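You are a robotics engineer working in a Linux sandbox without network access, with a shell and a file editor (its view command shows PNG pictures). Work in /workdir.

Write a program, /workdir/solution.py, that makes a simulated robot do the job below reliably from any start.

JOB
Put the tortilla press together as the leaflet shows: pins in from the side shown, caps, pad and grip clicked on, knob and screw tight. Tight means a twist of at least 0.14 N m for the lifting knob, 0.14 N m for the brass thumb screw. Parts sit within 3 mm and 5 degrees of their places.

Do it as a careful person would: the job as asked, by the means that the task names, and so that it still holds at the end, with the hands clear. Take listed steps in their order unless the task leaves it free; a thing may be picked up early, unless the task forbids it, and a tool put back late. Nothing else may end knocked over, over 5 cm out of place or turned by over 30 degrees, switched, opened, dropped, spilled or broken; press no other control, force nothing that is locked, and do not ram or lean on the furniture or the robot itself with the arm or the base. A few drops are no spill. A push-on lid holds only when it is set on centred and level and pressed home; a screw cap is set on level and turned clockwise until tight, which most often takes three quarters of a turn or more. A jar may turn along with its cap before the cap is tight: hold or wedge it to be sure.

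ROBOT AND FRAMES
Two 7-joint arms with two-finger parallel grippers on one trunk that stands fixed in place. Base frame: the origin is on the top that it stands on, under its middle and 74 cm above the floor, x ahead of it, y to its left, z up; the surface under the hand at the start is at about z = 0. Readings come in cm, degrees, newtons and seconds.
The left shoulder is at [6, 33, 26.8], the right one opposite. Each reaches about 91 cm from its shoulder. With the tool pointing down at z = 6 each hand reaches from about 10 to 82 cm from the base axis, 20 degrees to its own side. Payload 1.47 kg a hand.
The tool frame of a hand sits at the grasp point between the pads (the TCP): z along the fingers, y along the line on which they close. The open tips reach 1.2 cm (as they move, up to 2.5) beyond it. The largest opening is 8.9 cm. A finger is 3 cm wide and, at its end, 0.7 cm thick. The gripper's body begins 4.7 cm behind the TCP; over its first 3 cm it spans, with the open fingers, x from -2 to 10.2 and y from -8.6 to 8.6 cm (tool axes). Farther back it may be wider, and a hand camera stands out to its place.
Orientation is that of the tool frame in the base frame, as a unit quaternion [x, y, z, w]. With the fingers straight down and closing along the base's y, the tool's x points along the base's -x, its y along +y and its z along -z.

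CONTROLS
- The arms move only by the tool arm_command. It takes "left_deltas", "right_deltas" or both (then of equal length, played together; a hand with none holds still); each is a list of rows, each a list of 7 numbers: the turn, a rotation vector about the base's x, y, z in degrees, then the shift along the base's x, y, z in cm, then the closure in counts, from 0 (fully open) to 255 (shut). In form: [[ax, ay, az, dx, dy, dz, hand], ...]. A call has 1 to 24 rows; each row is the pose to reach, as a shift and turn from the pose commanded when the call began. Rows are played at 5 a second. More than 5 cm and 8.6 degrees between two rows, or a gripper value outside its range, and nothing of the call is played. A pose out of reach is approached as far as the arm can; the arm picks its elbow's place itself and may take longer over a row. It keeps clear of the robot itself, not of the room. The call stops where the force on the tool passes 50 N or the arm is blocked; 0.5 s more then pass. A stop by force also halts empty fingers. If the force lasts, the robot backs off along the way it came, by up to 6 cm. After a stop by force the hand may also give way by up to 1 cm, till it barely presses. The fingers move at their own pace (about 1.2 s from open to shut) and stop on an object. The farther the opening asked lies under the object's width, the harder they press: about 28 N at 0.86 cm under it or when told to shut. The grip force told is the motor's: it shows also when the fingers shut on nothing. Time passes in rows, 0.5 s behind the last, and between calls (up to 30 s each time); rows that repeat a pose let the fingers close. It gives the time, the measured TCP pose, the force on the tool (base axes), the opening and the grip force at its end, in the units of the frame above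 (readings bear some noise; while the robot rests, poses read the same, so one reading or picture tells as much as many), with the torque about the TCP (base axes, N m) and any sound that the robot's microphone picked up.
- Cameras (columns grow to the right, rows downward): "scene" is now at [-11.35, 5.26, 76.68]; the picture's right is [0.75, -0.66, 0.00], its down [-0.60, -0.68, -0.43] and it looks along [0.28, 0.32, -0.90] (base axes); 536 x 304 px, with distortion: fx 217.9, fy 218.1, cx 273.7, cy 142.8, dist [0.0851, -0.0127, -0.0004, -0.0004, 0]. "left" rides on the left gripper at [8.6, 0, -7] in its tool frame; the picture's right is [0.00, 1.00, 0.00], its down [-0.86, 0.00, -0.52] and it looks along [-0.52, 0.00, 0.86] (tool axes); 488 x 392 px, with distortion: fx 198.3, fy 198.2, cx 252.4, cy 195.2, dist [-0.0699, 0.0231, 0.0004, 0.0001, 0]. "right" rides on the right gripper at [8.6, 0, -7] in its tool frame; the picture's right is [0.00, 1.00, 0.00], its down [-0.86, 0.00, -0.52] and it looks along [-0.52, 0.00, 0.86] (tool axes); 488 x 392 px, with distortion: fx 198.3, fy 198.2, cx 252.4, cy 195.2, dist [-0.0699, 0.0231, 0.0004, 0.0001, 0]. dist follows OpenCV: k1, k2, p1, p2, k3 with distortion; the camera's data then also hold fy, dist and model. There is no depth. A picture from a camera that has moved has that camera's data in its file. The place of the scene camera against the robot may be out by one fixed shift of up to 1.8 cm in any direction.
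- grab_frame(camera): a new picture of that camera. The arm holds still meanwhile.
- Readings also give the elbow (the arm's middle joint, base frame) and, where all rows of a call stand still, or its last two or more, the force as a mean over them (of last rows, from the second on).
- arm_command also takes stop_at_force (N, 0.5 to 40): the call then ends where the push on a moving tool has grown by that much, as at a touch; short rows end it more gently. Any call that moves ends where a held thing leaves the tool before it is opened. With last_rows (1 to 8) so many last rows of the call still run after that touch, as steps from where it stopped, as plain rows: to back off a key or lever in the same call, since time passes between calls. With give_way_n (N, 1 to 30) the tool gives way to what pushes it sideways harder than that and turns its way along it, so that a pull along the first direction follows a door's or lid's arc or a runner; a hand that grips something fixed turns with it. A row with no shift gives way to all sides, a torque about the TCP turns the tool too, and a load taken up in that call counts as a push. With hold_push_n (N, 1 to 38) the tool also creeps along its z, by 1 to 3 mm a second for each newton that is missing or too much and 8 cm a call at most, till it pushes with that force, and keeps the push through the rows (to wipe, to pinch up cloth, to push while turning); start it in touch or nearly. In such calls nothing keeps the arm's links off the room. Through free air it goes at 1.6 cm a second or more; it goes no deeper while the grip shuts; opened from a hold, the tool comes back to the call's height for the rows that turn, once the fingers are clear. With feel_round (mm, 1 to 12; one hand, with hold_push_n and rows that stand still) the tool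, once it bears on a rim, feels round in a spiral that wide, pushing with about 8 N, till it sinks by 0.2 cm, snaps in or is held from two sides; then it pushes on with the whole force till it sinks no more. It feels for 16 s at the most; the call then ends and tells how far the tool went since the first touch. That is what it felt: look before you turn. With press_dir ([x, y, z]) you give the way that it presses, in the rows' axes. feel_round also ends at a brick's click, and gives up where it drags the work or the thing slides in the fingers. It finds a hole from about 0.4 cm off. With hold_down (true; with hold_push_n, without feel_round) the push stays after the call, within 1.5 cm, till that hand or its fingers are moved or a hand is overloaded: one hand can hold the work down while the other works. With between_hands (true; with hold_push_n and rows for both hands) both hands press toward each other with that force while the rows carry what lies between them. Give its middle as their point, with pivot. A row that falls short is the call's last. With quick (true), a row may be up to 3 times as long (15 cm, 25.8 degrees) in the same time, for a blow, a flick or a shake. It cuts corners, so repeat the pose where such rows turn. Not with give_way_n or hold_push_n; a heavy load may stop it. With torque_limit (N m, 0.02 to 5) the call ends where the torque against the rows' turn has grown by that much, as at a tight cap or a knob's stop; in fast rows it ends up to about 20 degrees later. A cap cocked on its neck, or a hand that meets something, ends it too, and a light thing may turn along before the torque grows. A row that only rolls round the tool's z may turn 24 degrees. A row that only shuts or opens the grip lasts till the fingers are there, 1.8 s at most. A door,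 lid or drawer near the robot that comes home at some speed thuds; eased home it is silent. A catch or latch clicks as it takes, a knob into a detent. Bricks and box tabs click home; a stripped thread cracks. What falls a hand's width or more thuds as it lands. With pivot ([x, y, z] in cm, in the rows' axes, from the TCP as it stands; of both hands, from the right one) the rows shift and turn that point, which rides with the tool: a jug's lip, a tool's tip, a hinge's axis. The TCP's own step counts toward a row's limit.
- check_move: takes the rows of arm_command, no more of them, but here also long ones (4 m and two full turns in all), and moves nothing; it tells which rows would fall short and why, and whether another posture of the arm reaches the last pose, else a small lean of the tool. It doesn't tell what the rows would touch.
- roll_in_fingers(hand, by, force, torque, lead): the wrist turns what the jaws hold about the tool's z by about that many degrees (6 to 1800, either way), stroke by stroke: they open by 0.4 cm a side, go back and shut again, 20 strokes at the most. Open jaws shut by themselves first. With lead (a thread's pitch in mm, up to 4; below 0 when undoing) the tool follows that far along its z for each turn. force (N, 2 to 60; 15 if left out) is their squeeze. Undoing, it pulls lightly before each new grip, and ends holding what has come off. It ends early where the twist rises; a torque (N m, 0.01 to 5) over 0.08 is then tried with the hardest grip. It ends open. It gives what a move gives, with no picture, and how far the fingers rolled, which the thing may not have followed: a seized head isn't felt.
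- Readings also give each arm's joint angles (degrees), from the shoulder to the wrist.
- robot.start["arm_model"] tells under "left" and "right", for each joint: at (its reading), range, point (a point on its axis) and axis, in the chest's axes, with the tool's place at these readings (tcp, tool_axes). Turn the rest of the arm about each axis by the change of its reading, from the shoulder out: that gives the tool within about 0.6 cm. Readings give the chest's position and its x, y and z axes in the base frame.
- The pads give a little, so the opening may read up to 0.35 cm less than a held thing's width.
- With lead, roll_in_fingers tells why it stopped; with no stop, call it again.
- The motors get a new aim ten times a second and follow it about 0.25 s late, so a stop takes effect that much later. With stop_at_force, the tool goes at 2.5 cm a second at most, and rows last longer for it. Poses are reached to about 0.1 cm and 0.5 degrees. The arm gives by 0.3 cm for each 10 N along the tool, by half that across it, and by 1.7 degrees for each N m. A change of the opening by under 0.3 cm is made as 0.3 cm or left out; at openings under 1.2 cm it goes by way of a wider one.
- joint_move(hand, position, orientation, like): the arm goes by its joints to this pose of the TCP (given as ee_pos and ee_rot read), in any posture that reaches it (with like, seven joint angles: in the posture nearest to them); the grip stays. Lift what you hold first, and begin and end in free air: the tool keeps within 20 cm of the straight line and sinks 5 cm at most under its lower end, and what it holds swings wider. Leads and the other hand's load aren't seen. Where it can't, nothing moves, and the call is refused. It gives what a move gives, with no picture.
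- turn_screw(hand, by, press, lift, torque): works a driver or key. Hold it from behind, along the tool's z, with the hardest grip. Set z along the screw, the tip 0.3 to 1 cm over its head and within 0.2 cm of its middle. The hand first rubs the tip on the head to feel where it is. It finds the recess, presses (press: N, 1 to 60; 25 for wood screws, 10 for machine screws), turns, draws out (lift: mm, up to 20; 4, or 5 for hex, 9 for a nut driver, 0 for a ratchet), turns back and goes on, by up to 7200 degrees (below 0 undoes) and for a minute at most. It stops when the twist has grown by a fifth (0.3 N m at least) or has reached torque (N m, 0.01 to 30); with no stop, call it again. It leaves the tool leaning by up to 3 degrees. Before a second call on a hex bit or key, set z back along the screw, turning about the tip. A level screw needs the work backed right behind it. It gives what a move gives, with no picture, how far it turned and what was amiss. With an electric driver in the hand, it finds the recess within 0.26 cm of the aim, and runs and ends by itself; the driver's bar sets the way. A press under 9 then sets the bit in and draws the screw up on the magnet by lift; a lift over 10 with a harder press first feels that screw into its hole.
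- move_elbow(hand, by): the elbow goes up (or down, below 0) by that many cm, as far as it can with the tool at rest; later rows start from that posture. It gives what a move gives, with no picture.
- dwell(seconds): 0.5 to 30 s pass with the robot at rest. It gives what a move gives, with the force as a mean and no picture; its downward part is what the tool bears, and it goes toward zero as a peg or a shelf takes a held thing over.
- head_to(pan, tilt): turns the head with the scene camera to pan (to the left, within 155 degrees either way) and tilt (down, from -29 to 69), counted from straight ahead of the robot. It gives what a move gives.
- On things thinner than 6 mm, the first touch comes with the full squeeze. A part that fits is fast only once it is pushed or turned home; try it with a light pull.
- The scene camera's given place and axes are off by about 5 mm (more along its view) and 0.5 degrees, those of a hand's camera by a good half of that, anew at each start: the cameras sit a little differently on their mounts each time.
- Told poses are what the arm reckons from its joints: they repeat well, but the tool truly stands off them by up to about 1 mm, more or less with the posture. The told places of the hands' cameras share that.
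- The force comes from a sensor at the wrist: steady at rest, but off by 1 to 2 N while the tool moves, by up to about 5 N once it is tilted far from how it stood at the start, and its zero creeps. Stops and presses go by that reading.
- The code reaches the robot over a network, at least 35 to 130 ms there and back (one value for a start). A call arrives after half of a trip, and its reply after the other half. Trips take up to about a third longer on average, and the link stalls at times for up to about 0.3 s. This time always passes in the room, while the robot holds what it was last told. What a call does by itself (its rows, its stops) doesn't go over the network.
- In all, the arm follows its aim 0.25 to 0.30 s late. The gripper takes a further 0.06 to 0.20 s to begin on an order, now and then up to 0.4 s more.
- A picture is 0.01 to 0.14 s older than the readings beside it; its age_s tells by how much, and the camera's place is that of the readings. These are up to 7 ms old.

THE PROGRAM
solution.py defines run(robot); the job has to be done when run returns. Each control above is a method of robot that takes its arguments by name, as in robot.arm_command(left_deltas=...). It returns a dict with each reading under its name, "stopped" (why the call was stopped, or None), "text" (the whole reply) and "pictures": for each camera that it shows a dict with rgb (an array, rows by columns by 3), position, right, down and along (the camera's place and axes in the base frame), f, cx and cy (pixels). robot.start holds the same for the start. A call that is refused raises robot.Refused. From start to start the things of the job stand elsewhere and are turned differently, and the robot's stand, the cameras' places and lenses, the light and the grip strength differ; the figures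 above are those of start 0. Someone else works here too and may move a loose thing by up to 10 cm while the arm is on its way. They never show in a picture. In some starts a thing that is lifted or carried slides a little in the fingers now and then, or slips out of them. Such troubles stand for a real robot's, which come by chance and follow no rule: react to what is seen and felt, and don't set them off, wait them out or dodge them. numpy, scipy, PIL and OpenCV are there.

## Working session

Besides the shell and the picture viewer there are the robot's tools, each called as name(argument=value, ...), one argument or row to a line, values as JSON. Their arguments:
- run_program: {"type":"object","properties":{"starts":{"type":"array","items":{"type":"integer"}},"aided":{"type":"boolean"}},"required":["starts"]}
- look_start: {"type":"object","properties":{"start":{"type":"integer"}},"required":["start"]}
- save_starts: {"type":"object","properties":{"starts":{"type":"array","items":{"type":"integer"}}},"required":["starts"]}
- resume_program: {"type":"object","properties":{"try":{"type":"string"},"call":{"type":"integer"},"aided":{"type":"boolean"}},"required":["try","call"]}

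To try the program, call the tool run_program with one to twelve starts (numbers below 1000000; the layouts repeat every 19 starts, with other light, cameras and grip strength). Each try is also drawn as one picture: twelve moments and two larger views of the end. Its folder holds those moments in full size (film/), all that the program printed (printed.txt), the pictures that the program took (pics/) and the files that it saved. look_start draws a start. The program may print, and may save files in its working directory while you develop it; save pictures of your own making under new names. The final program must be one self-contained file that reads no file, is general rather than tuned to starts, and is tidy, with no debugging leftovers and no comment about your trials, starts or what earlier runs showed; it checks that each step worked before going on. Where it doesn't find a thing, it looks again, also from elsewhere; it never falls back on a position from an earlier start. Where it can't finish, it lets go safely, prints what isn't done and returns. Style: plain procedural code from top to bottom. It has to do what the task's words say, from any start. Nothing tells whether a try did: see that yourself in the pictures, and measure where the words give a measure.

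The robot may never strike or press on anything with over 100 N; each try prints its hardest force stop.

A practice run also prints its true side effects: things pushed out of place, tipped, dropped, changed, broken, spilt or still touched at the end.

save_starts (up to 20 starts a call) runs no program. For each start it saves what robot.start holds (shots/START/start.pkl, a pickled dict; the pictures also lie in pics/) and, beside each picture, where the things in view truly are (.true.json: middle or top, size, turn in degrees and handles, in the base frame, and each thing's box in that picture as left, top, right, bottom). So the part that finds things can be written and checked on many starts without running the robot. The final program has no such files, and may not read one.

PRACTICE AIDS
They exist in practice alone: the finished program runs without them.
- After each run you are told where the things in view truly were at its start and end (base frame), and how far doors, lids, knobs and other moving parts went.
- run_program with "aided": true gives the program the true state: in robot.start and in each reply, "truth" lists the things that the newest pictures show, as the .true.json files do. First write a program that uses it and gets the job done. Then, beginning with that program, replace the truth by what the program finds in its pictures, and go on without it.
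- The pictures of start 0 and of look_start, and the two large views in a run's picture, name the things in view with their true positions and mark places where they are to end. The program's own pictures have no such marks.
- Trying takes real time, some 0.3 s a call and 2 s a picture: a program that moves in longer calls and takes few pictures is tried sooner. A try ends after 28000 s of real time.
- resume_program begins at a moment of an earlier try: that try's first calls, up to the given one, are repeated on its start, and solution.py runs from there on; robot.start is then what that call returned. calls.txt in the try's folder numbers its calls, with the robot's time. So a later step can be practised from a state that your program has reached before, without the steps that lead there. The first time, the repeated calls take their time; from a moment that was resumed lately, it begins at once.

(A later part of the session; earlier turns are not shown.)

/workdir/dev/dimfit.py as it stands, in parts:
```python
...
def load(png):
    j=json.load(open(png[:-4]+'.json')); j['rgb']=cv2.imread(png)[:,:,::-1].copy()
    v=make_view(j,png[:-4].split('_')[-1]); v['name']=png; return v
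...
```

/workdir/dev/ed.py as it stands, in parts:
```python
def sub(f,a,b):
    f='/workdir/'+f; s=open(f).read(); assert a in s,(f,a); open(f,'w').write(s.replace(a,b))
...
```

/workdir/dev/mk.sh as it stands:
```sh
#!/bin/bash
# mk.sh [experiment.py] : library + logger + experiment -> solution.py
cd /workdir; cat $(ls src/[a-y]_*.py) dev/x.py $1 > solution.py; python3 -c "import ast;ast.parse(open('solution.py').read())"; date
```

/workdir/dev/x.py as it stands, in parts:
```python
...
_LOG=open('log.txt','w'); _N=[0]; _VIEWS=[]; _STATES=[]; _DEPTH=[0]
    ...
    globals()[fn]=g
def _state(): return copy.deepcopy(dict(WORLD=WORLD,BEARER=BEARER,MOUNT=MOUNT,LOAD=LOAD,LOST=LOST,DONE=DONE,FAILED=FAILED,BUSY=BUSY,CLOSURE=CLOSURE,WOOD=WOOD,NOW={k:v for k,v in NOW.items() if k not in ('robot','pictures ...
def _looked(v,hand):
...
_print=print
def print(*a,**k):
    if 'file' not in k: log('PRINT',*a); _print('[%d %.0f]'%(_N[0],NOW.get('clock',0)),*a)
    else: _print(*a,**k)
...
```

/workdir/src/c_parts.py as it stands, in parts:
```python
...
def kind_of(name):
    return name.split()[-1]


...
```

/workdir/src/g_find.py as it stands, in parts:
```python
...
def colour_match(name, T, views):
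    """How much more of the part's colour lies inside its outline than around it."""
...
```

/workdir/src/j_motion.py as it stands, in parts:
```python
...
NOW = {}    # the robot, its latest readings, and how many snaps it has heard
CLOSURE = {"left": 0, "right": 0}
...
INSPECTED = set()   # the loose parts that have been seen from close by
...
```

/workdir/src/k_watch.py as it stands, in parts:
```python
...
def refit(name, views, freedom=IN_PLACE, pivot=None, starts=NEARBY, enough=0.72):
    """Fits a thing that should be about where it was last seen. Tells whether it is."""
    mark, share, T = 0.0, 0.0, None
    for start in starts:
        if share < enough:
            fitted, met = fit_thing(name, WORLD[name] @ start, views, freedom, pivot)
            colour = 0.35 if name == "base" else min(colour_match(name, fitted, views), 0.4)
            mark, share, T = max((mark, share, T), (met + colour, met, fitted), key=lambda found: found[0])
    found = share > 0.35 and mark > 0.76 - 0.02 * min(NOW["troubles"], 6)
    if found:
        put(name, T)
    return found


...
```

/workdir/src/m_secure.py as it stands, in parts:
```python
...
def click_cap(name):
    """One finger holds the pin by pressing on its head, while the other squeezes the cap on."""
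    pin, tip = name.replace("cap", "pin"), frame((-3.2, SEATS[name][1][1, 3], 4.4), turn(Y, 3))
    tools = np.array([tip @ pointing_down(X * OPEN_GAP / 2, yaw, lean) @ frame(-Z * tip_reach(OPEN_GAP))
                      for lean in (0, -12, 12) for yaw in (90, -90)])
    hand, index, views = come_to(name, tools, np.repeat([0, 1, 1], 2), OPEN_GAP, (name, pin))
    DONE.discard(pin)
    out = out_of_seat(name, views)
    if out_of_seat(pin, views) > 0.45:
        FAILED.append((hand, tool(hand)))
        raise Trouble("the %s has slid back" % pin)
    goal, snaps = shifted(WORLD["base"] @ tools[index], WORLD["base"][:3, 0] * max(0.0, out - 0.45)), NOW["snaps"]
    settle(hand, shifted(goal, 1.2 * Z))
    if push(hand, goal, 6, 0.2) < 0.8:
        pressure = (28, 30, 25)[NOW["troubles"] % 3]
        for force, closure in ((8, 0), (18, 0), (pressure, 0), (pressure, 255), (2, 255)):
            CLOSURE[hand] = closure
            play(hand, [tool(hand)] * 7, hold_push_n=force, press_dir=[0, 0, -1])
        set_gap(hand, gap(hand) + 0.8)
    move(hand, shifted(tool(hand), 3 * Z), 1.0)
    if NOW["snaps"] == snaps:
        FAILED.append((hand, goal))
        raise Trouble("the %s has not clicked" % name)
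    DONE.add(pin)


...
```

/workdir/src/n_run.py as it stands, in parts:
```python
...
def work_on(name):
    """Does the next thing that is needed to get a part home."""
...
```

```bash
cd /workdir && ps aux | grep t_bear | head -3; cat dev/t_bear3.py; python3 - <<'E'
import pickle,numpy as np
rows=pickle.load(open('/tmp/b1.pkl','rb'))+pickle.load(open('/tmp/b2.pkl','rb'))
print(len(rows)); print(rows[0])
E
```

```text
agent     9746  0.0  0.0   4320  2684 ?        S    18:16   0:00 grep t_bear
exec(open('/workdir/dev/rl.py').read())
rows=[]
for r in sys.argv[2:]:
    R=Run(r)
    for name,cs,ok in checks(R):
        views=[R.view(c) for c in cs]; ls=0
        if LOAD:
            NOW['troubles']=9
            try: check_load(views[:2] if name in ('plate','lever') else views[:1])
            except Trouble: ls=1
        NOW['troubles']=0
        Tt=true_frame('base')
        if Tt is None or apart(Tt,WORLD['base'])>1: continue
        t=time.process_time()
        try: check_bearer(name,views); ok=True
        except Trouble: ok=False
        b=SEATS[name][0]; Tb=true_frame(b)
        if Tb is None: continue
        e=at(inverse(Tb)@WORLD[b],SEATS[name][1][:3,3])-SEATS[name][1][:3,3]
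        rows.append((r,name,cs,ok,e[:2],wrap(heading(WORLD[b][:3,0])-heading(Tb[:3,0])),bool(LOAD),time.process_time()-t))
    pickle.dump(rows,open(sys.argv[1],'wb'))
365
('038_start49', 'liner', [71], True, array([-0.04839135, -0.02081502]), -0.5306919664477334, True, 0.08902693000000006)
```

```bash
cd /workdir && python3 - <<'E'
exec(open('dev/ed.py').read())
sub('src/m_secure.py','''        pressure = (28, 30, 25)[NOW["troubles"] % 3]
        for force, closure in ((8, 0), (18, 0), (pressure, 0), (pressure, 255), (2, 255)):
            CLOSURE[hand] = closure
''','''        firm = (28, 30, 26)[NOW["troubles"] % 3]
        for force, closure in [(8, 0), (18, 0), (firm, 0)] + [(firm - less, 255) for less in (0, 3, 6, 9, 12)] + [(2, 255)]:
            CLOSURE[hand] = closure
''')
E
grep -n "" runs/038_start17/log.txt | awk -F: '{print $2":"$3}' | awk '$1>=138 && $1<=160' | sed -E 's/  +/ /g' | cut -c1-170; cat dev/ed.py; ls dev/e50.py; cat dev/e50.py
```

```text
 139 253.7 travelled left [39.34 42.91 9.14] x86.4 z[ 0. -0.01 -1. ] q[-25. -10. 8. 153. 3. 37. 67.]:
 140 253.7 look left [39.34 42.91 9.14] x86.4 z[ 0. -0.01 -1. ]:
 140 253.7 load share 0.62 n5 moved [-0.03 0. 0. ] turned [-0. -0. 0.] ERR [-0.03 -0.05 -0.07] tilt 90/90 TAKEN ERR [-0.03 -0.01 -0.07] tilt 90/90 s0 0.62:
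 140 253.7 refit base True share 0.70 col 0.87 [30.28 50.86 0. ] x-93.9 z[0. 0. 1.] ERR [-0.02 -0.04 0.24] yaw 0.1:
 141 257.1 push left 0.07 lim 6 at [39.35 42.69 5.71]:
 142 257.1 look left [39.35 42.69 5.71] x86.3 z[-0. 0. -1.]:
 142 257.1 refit base True share 0.68 col 0.89 [30.28 50.86 0. ] x-93.9 z[0. 0. 1.] ERR [-0.02 -0.04 0.24] yaw 0.1 cpu 1.4:
 143 262.3 push left 0.06 lim 6 at [39.51 44.29 5.69]:
 145 265.2 let go:
 145 265.2 == work_on back cap:
 146 268.6 travelled left [39.76 49. 10.39] x-3.6 z[ 0. 0.06 -1. ] q[-21. -7. -3. 148. -5. 38. -24.]:
 148 270.3 look left [39.74 49. 10.37] x-3.6 z[ 0. 0.06 -1. ]:
 148 270.3 refit base True share 0.72 col 0.47 [30.18 50.96 0. ] x-94.1 z[0. 0. 1.] ERR [-0.12 0.06 0.24] yaw -0.1 cpu 1.1:
 148 270.3 refit back cap True share 0.89 col 0.89 [39.59 47.28 3.52] x85.6 z[-0.07 -1. 0. ] ERR [-0.07 0.2 0.02] tilt 90/91:
 148 270.3 out_of_seat back cap -0.03:
 148 270.3 refit back pin True share 0.61 col 0.68 [39.37 46.01 3.6 ] x-96.6 z[0.06 1. 0. ] ERR [-0.25 -0.05 0.11] tilt 90/90:
 148 270.3 out_of_seat back pin -0.01:
 150 275.5 push left 0.08 lim 6 at [39.58 48.95 5.42]:
 151 275.5 . arm_c l [39.73, 49.21, 5.07] F [-3.6 2.9 9.1] gap 8.96 t=277.6:
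 152 277.6 . arm_c l [39.78, 49.43, 4.9] F [-6.4 5.6 17.2] gap 8.99 t=279.7:
 153 279.7 . arm_c l [39.84, 49.58, 4.78] F [-10.1 5. 26.8] gap 8.99 t=281.8:
 154 281.8 . arm_c l [39.86, 49.6, 4.78] F [-9.5 6. 26.8] gap 8.96 t=288.7:
 155 288.7 . arm_c l [39.83, 49.3, 5.62] F [1.5 5.3 1.6] gap 7.59 t=290.8:
 157 293.9 PRINT back cap: the back cap has not clicked
 157 293.9 == work_on back pin:
 158 297.3 travelled left [40.25 55.11 10.15] x-93.9 z[-0.17 0.02 -0.98] q[ -23. 5. -7. 132. -6. 51. -120.]:
 160 299.0 look left [40.25 55.1 10.14] x-93.9 z[-0.17 0.02 -0.98]:
 160 299.0 refit base True share 0.79 col 0.76 [30.27 51. 0. ] x-94.0 z[0. 0. 1.] ERR [-0.03 0.1 0.24] yaw -0.0:
 160 299.0 refit back pin True share 0.57 col 0.62 [39.54 46.29 3.62] x84.4 z[ 0.09 1. -0.01] ERR [ 0.02 -0.07 0.09] tilt 90/90:
 160 299.0 out_of_seat back pin 0.23:
def sub(f,a,b):
    f='/workdir/'+f; s=open(f).read(); assert a in s,(f,a); open(f,'w').write(s.replace(a,b))
def between(f,a,b,new):
    f='/workdir/'+f; s=open(f).read(); i=s.index(a); j=s.index(b,i) if b else len(s); open(f,'w').write(s[:i]+new+s[j:])
dev/e50.py
import re
def chk(hand,frames,closure):
    here=tool(hand)
    rows=[[*map(float,rotation_between(here,T)),*map(float,T[:3,3]-here[:3,3]),closure] for T in frames]
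    try: r=NOW['robot']._r.check_move(**{hand+'_deltas':rows})
    except Exception as e: return 'REF '+str(e)
    return r['text']
def _run(robot):
    NOW.update(robot.start, robot=robot, snaps=0, surveys=0)
    out=[]; S=np.array([6,33,0.])
    for h in ('left','right'):
        travel(h,pointing_down((28,24,20),-22,15))
        for bearing in (-22,-60) if h=='left' else (-22,-60,10):
          d=turn(Z,bearing)@X
          for op in (4.3,0.0):
            set_gap(h,op)
            for rel in (0,-45,45,-90,90):
              for lean in (0,15,30,45,60) if abs(rel)<90 else (0,):
                for z in (0.2,) if rel or bearing!=-22 else (0.2,3,6,10):
                  fr=[tip_at(S+d*r+Z*zz,bearing+rel,lean,op) for r,zz in ((22,10),(22,z),(4,z))]
                  t=chk(h,fr,CLOSURE[h]); m=re.search(r'\(row (\d+): ([^;]*); short by ([\d.]+)',t)
                  out.append(dict(hand=h,bearing=bearing,op=op,rel=rel,lean=lean,z=z,text=t,goal=fr[-1]))
    pickle.dump(out,open('chk.pkl','wb'))
```

```bash
cd /workdir && cat > dev/e60.py <<'E'
def exp(robot):
    NOW['troubles']=0
    try: work_on('back cap')
    except Trouble as t: print(t)
    _LOG.flush()
    for l in open('log.txt'):
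        if ' . arm' in l: _print(l.strip()[:120])
E
python3 dev/emb.py 038_start17 145 dev/e60.py; cat runs/038_start17/calls.txt | sed -n 143,148p | cut -c1-150
```

```text
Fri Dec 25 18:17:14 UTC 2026
state of call 145
143 262.3 s arm_command
144 263.8 s arm_command
145 265.2 s arm_command
146 268.6 s arm_command
147 270.3 s arm_command
148 270.4 s grab_frame
```

resume_program(
  try="038_start17",
  call=145,
  aided=true,
)

```text
start 17: the program ran to its end; ended at 270 s after 3 calls; force stops 0; side effects: none; picture: runs/039_start17/film.png
truly, at the start (base frame, cm): press base middle [24.0, 48.0, 2.4], turned -104.0 degrees; press liner middle [42.7, 70.6, 1.2], turned -97.0 degrees; top plate middle [21.3, 73.4, 1.6], turned 12.0 degrees; press lever middle [34.7, 32.0, 3.3], turned -94.0 degrees; hinge pin middle [24.0, 23.3, 2.1], turned 176.0 degrees; hinge pin middle [28.9, 23.0, 2.1], turned 176.0 degrees; pin cap middle [23.6, 16.3, 1.6], turned 176.0 degrees; pin cap middle [28.6, 15.9, 1.6], turned 176.0 degrees; lever pad middle [14.8, 29.5, 0.7], turned -68.0 degrees; lifting knob middle [7.2, 17.1, 1.5], turned 71.0 degrees; brass thumb screw middle [50.5, 20.7, 0.9], turned 67.0 degrees; lever grip middle [41.2, 24.9, 1.9], turned -94.0 degrees; cheese cube middle [42.0, 1.3, 1.7], turned -82.0 degrees; cheese cube middle [35.5, 1.3, 1.7], turned -90.0 degrees; sausage slice middle [42.0, 7.3, 1.5], turned -82.0 degrees; sausage slice middle [35.5, 7.3, 1.5], turned -90.0 degrees
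truly, at the end (base frame, cm): press base middle [30.3, 50.9, 2.4], turned -94.0 degrees; press liner middle [30.1, 49.4, 3.4], turned -94.0 degrees; top plate middle [31.7, 50.8, 4.0], turned -94.0 degrees; press lever middle [34.7, 32.0, 3.3], turned -94.0 degrees; hinge pin middle [24.0, 23.3, 2.1], turned 176.0 degrees; hinge pin middle [39.9, 50.6, 3.5], turned 177.0 degrees; pin cap middle [23.6, 16.2, 1.6], turned 176.0 degrees; pin cap middle [39.6, 46.2, 3.5], turned 167.0 degrees; lifting knob middle [7.2, 17.1, 1.5], turned 71.0 degrees; brass thumb screw middle [50.5, 20.7, 0.9], turned 67.0 degrees; lever grip middle [41.2, 24.9, 1.9], turned -94.0 degrees; press leaflet middle [63.4, 47.5, 13.3], turned -90.0 degrees; parts board middle [35.5, 24.4, 2.6], turned -94.0 degrees; rubber pad middle [22.3, 68.4, 0.1], turned -93.0 degrees; ranch pot middle [21.5, -34.0, 2.0], turned -90.0 degrees; steel pick middle [22.3, -21.0, 5.8], turned -90.0 degrees
[148 270] the back pin is not on its seat
[148 270] cpu 1
```

```bash
cd /workdir && cat runs/039_start17/log.txt | cut -c1-200; diff old/src_038/k_watch.py src/k_watch.py
```

```text
 145  265.2 == work_on back cap
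 146  268.6   travelled left [39.79 48.99 10.46] x-3.4 z[ 0.    0.06 -1.  ] q[-21.  -7.  -3. 148.  -5.  38. -23.]
 148  270.3   look left [39.79 48.99 10.45] x-3.3 z[ 0.    0.06 -1.  ]
 148  270.3   refit base True share 0.72 col 0.47 [30.18 50.93  0.  ] x-94.0 z[0. 0. 1.] ERR [-0.12  0.03  0.24] yaw -0.0
 148  270.3   refit back cap True share 0.88 col 0.86 [39.64 47.3   3.58] x85.1 z[-0.07 -1.    0.  ] ERR [-0.02  0.21  0.08] tilt 90/91
 148  270.3   out_of_seat back cap -0.07
 148  270.3   refit back pin False share 0.35 col 0.71 [39.5  45.98  3.6 ] x0.0 z[0.07 1.   0.  ] ERR [-0.1  -0.08  0.1 ] tilt 90/90
 148  270.3   LOSE back pin is not on its seat marks 0
 148  270.3 PRINT the back pin is not on its seat
 148  270.3 PRINT cpu 1
50c50
<     """Searches some views for a thing, and notes where it is if they show it."""
---
>     """Searches some views for a lost thing, and notes where it is if they show it."""
63,64c63,64
<         put(name, T)
<         LOST.pop(name, None)
---
>         last = LOST.pop(name)
>         put(name, T @ END_FOR_END if name == "grip" and T[:3, 2] @ last[:3, 2] < 0 else T)
73,74c73,75
<         views, bearer = views_of(LOST[name], 21), SEATS.get(name, (None,))[0]
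<         near = bearer in WORLD and np.linalg.norm(LOST[name] - middle_of(name, seat_of(name))) < LEAD_IN[kind_of(name)]
---
>         point = middle_of(name, LOST[name])
>         views, bearer = views_of(point, 21), SEATS.get(name, (None,))[0]
>         near = bearer in WORLD and np.linalg.norm(point - middle_of(name, seat_of(name))) < LEAD_IN[kind_of(name)]
79c80
<             spot(name, views, LOST[name])
---
>             spot(name, views, point)
109c110
<             colour = 0.2 if name == "base" else min(colour_match(name, fitted, views), 0.4)
---
>             colour = 0.35 if name == "base" else min(colour_match(name, fitted, views), 0.4)
175c176
< def check_load(view):
---
> def check_load(views):
181c182
<     fits = [fit(shape_of(name), shifted(squashed @ LOAD["taken"], down * drop), [view], SLID if drop else AS_TAKEN, pivot, NARROW, held=True)
---
>     fits = [fit(shape_of(name), shifted(squashed @ LOAD["taken"], down * drop), views, SLID if drop else AS_TAKEN, pivot, NARROW, held=True)
191,192c192,194
<     view["loads"] = [(shape_of(name), load_frame())]
<     if NOW["troubles"] < 8 and ends_match(name, load_frame(), [view]) < -0.25:
---
>     for view in views:
>         view["loads"] = [(shape_of(name), view["tool"] @ LOAD["frame"])]
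>     if NOW["troubles"] < 8 and ends_match(name, load_frame(), views[-1:]) < -0.25:
```

```bash
cd /workdir && cat dev/ov.py | head -20; python3 dev/ov.py o1 2 2 "038_start17:148:base,back pin,back cap" "038_start36:141:base,back pin,back cap" 2>&1 | tail -3; grep -h "refit \(back\|front\) pin" runs/038_*/log.txt | awk '{print $6,$8,$10}' | sort -k2 | head -20
```

```text
"""ov.py out cols scale run:call:name,name ..."""
exec(open('/workdir/dev/rl.py').read())
ims=[]
for a in sys.argv[4:]:
    r,c,n=a.split(':'); R=Run(r); v=R.view(int(c))
    th=[x for x in n.split(',') if x in WORLD]+([(LOAD['name'],load_frame())] if LOAD and 'L' in n.split(',') else [])
    ims.append(overlay(v,th,float(sys.argv[3])))
grid(ims,int(sys.argv[2]),'/workdir/v/'+sys.argv[1]+'.png')
True 0.38 0.73
True 0.44 0.50
True 0.45 0.55
False 0.46 0.62
True 0.47 0.67
True 0.52 0.54
True 0.52 0.59
True 0.53 0.52
True 0.53 0.55
True 0.54 0.61
True 0.57 0.46
True 0.57 0.62
True 0.58 0.51
True 0.61 0.53
True 0.61 0.60
True 0.61 0.64
True 0.61 0.68
True 0.62 0.50
True 0.62 0.60
True 0.63 0.39
```

View /workdir/v/o1.png

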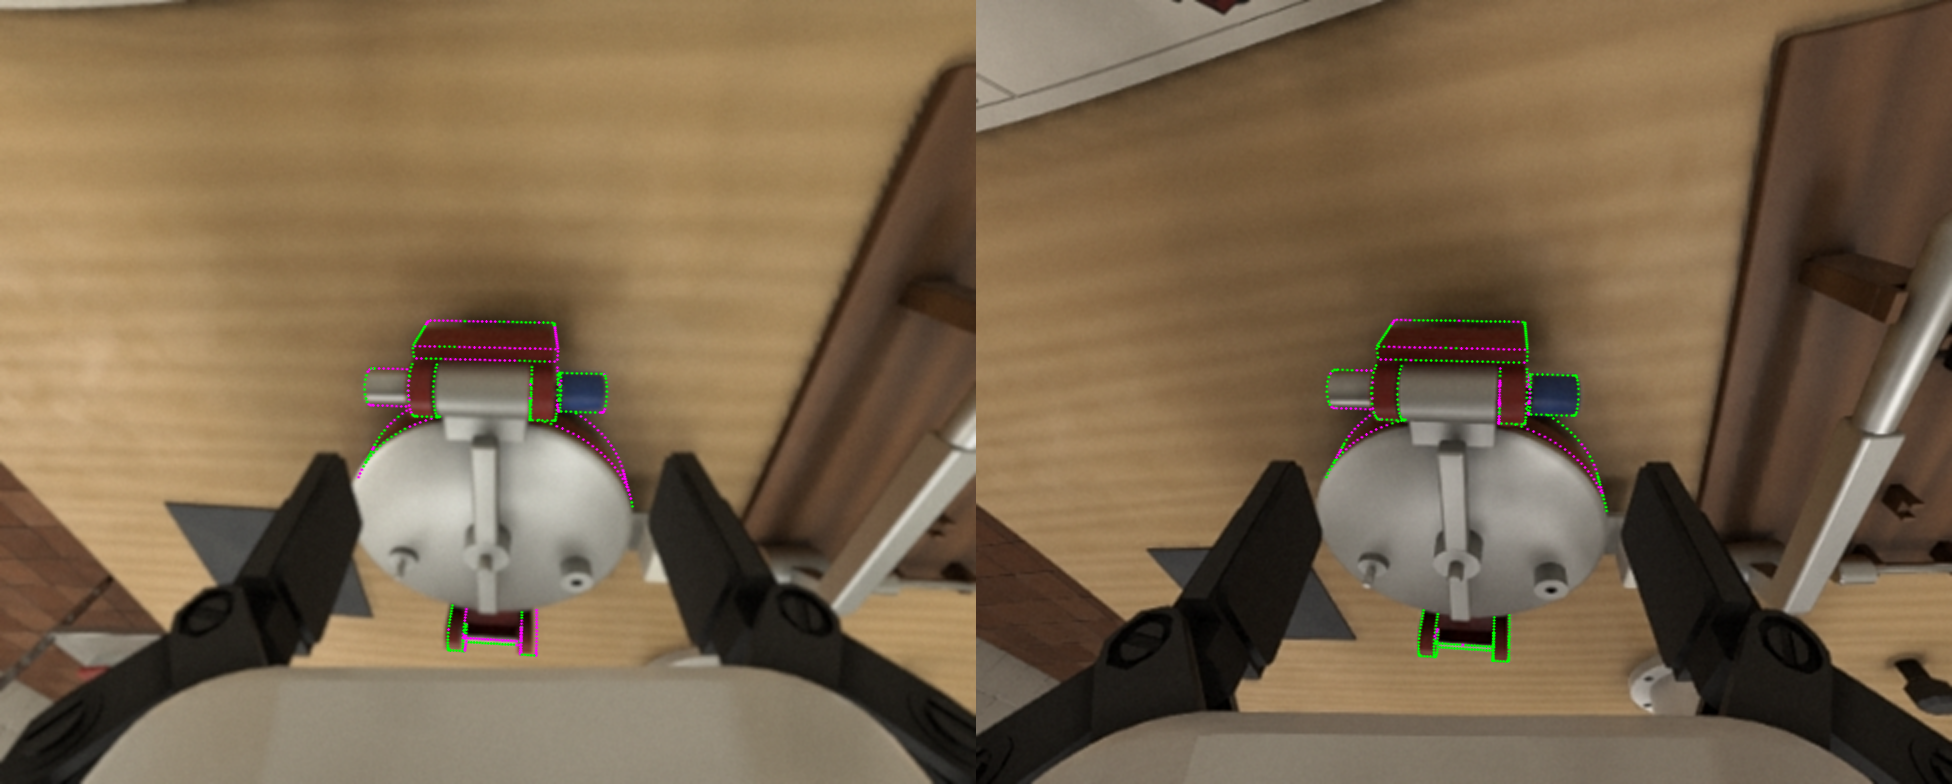

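```bash
cd /workdir && python3 - <<'E'
exec(open('dev/ed.py').read())
sub('src/k_watch.py','''min(colour_match(name, fitted, views), 0.4)''','''min(colour_match(name, fitted, views), 0.55 if kind_of(name) == "pin" else 0.4)''')
sub('src/k_watch.py','''found = share > 0.35 and mark > 0.76 - 0.02 * min(NOW["troubles"], 6)''','''found = mark > 0.76 - 0.015 * min(NOW["troubles"], 4)''')
sub('dev/x.py','CLOSURE=CLOSURE,','CLOSURE=CLOSURE,INSPECTED=INSPECTED,')
E
python3 dev/emb.py 038_start17 145 dev/e60.py
```

```text
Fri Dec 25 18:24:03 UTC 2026
state of call 145
```

resume_program(
  try="038_start17",
  call=145,
  aided=true,
)

```text
start 17: the program ran to its end; ended at 301 s after 16 calls; force stops 0; side effects: none; picture: runs/040_start17/film.png
truly, at the start (base frame, cm): press base middle [24.0, 48.0, 2.4], turned -104.0 degrees; press liner middle [42.7, 70.6, 1.2], turned -97.0 degrees; top plate middle [21.3, 73.4, 1.6], turned 12.0 degrees; press lever middle [34.7, 32.0, 3.3], turned -94.0 degrees; hinge pin middle [24.0, 23.3, 2.1], turned 176.0 degrees; hinge pin middle [28.9, 23.0, 2.1], turned 176.0 degrees; pin cap middle [23.6, 16.3, 1.6], turned 176.0 degrees; pin cap middle [28.6, 15.9, 1.6], turned 176.0 degrees; lever pad middle [14.8, 29.5, 0.7], turned -68.0 degrees; lifting knob middle [7.2, 17.1, 1.5], turned 71.0 degrees; brass thumb screw middle [50.5, 20.7, 0.9], turned 67.0 degrees; lever grip middle [41.2, 24.9, 1.9], turned -94.0 degrees; cheese cube middle [42.0, 1.3, 1.7], turned -82.0 degrees; cheese cube middle [35.5, 1.3, 1.7], turned -90.0 degrees; sausage slice middle [42.0, 7.3, 1.5], turned -82.0 degrees; sausage slice middle [35.5, 7.3, 1.5], turned -90.0 degrees
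truly, at the end (base frame, cm): press base middle [30.3, 50.9, 2.4], turned -94.0 degrees; press liner middle [30.1, 49.4, 3.4], turned -94.0 degrees; top plate middle [31.8, 50.8, 4.0], turned -94.0 degrees; press lever middle [34.7, 32.0, 3.3], turned -94.0 degrees; hinge pin middle [24.0, 23.3, 2.1], turned 176.0 degrees; hinge pin middle [39.9, 50.7, 3.5], turned 176.0 degrees; pin cap middle [23.6, 16.2, 1.6], turned 176.0 degrees; pin cap middle [39.6, 46.5, 3.5], turned 176.0 degrees; lifting knob middle [7.2, 17.1, 1.5], turned 71.0 degrees; brass thumb screw middle [50.5, 20.7, 0.9], turned 67.0 degrees; lever grip middle [41.2, 24.9, 1.9], turned -94.0 degrees; press leaflet middle [63.4, 47.5, 13.3], turned -90.0 degrees; parts board middle [35.5, 24.4, 2.6], turned -94.0 degrees; rubber pad middle [22.3, 68.4, 0.1], turned -93.0 degrees; ranch pot middle [21.5, -34.0, 2.0], turned -90.0 degrees; steel pick middle [22.3, -21.0, 5.8], turned -90.0 degrees
151  274.4   . arm_c l [39.82, 49.14, 5.12] F [-2.6  2.1  7.8] gap 8.96   t=276.5
152  276.5   . arm_c l [39.91, 49.39, 4.87] F [-5.5  5.8 17.2] gap 8.99   t=278.6
153  278.6   . arm_c l [39.93, 49.58, 4.78] F [-9.7  5.1 26.6] gap 8.99   t=280.7
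154  280.7   . arm_c l [39.94, 49.61, 4.77] F [-9.1  6.2 26.2] gap 8.96   t=287.5
155  287.5   . arm_c l [39.94, 49.57, 4.83] F [-8.9  5.7 25.2] gap 8.89   t=289.6
156  289.6   . arm_c l [39.94, 49.32, 5.2] F [-9.2  0.2 25.3] gap 8.33   t=291.7
157  291.7   . arm_c l [39.94, 49.23, 5.4] F [-5.8  0.  19.3] gap 8.05   t=293.8
158  293.8   . arm_c l [39.96, 49.2, 5.5] F [-4.5  1.8 15.5] gap 7.8  ['heard: snap'] t=295.9
159  295.9   . arm_c l [39.95, 49.27, 5.62] F [1.5 6.8 2.1] gap 7.63   t=297.9
[161 301] cpu 1
```

```bash
cd /workdir && python3 - <<'E'
exec(open('dev/ed.py').read())
sub('src/m_secure.py','for less in (0, 3, 6, 9, 12)]','for less in range(0, 16, 3)]')
E
ps aux | grep t_bear | head -3; python3 - <<'E'
import pickle,numpy as np,collections
rows=pickle.load(open('/tmp/b1.pkl','rb'))+pickle.load(open('/tmp/b2.pkl','rb'))
print(len(rows),'not ok',[(r[0],r[1],r[2]) for r in rows if not r[3]])
d=collections.defaultdict(list)
for r in rows:
    if r[3]: d[(r[1],r[6])].append([*r[4],r[5]])
for k,v in d.items():
    v=np.array(v); print(k,len(v),'rms',np.sqrt((v**2).mean(0)).round(2),'max',abs(v).max(0).round(2))
print([(r[0],r[1],r[2],r[4].round(2),round(r[5],1)) for r in rows if r[3] and abs(r[4]).max()>0.25])
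E
```

```text
agent     9923  0.0  0.0   4320  2648 ?        S    18:26   0:00 grep t_bear
525 not ok []
('liner', True) 24 rms [0.06 0.09 0.4 ] max [0.13 0.17 0.76]
('liner', False) 12 rms [0.05 0.07 0.36] max [0.13 0.14 0.58]
('plate', True) 29 rms [0.05 0.09 0.32] max [0.09 0.17 0.67]
('plate', False) 51 rms [0.1  0.07 0.68] max [0.51 0.16 3.08]
('back pin', True) 24 rms [0.08 0.06 0.4 ] max [0.17 0.14 1.07]
('back pin', False) 30 rms [0.1  0.07 0.44] max [0.23 0.15 1.12]
('back cap', True) 24 rms [0.1  0.04 0.47] max [0.16 0.1  1.18]
('back cap', False) 18 rms [0.08 0.12 0.46] max [0.16 0.22 1.2 ]
('pad', True) 24 rms [0.05 0.05 0.35] max [0.1  0.11 0.63]
('pad', False) 13 rms [0.05 0.06 0.41] max [0.09 0.1  0.75]
('knob', True) 24 rms [0.05 0.08 0.44] max [0.1  0.17 0.96]
('knob', False) 26 rms [0.07 0.05 0.37] max [0.24 0.13 1.3 ]
('screw', True) 24 rms [0.04 0.06 0.32] max [0.09 0.12 0.51]
('screw', False) 28 rms [0.07 0.08 0.36] max [0.14 0.19 0.86]
('lever', True) 34 rms [0.24 0.05 0.84] max [0.64 0.11 2.05]
('lever', False) 23 rms [0.07 0.08 0.38] max [0.16 0.17 0.82]
('front pin', True) 23 rms [0.23 0.08 0.81] max [0.72 0.19 1.98]
('front pin', False) 23 rms [0.12 0.05 0.51] max [0.24 0.12 1.3 ]
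('front cap', True) 22 rms [0.08 0.04 0.46] max [0.16 0.08 1.01]
('front cap', False) 16 rms [0.07 0.04 0.51] max [0.11 0.06 0.96]
('grip', True) 22 rms [0.07 0.05 0.39] max [0.18 0.11 0.84]
('grip', False) 11 rms [0.07 0.09 0.37] max [0.13 0.16 0.66]
[('038_start49', 'plate', [351, 354], array([-0.28, -0.02]), -2.2), ('038_start49', 'front pin', [434], array([-0.72, -0.18]), -2.0), ('038_start49', 'front pin', [434, 436], array([-0.72, -0.15]), -1.7), ('038_start29', 'plate', [316, 319], array([-0.51, -0.05]), -3.1), ('036_start29', 'lever', [317], array([-0.54, -0.05]), -1.8), ('036_start29', 'lever', [317, 319], array([-0.48, -0.05]), -1.6), ('036_start29', 'lever', [367], array([-0.53, -0.06]), -1.8), ('036_start29', 'lever', [367, 369], array([-0.52, -0.07]), -1.8), ('036_start29', 'lever', [415], array([-0.55, -0.03]), -1.8), ('036_start29', 'lever', [467], array([-0.64, -0.04]), -2.1)]
```

```bash
cd /workdir && dev/mk.sh && mkdir -p old/src_041 && cp src/* old/src_041/
```

```text
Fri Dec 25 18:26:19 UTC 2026
```

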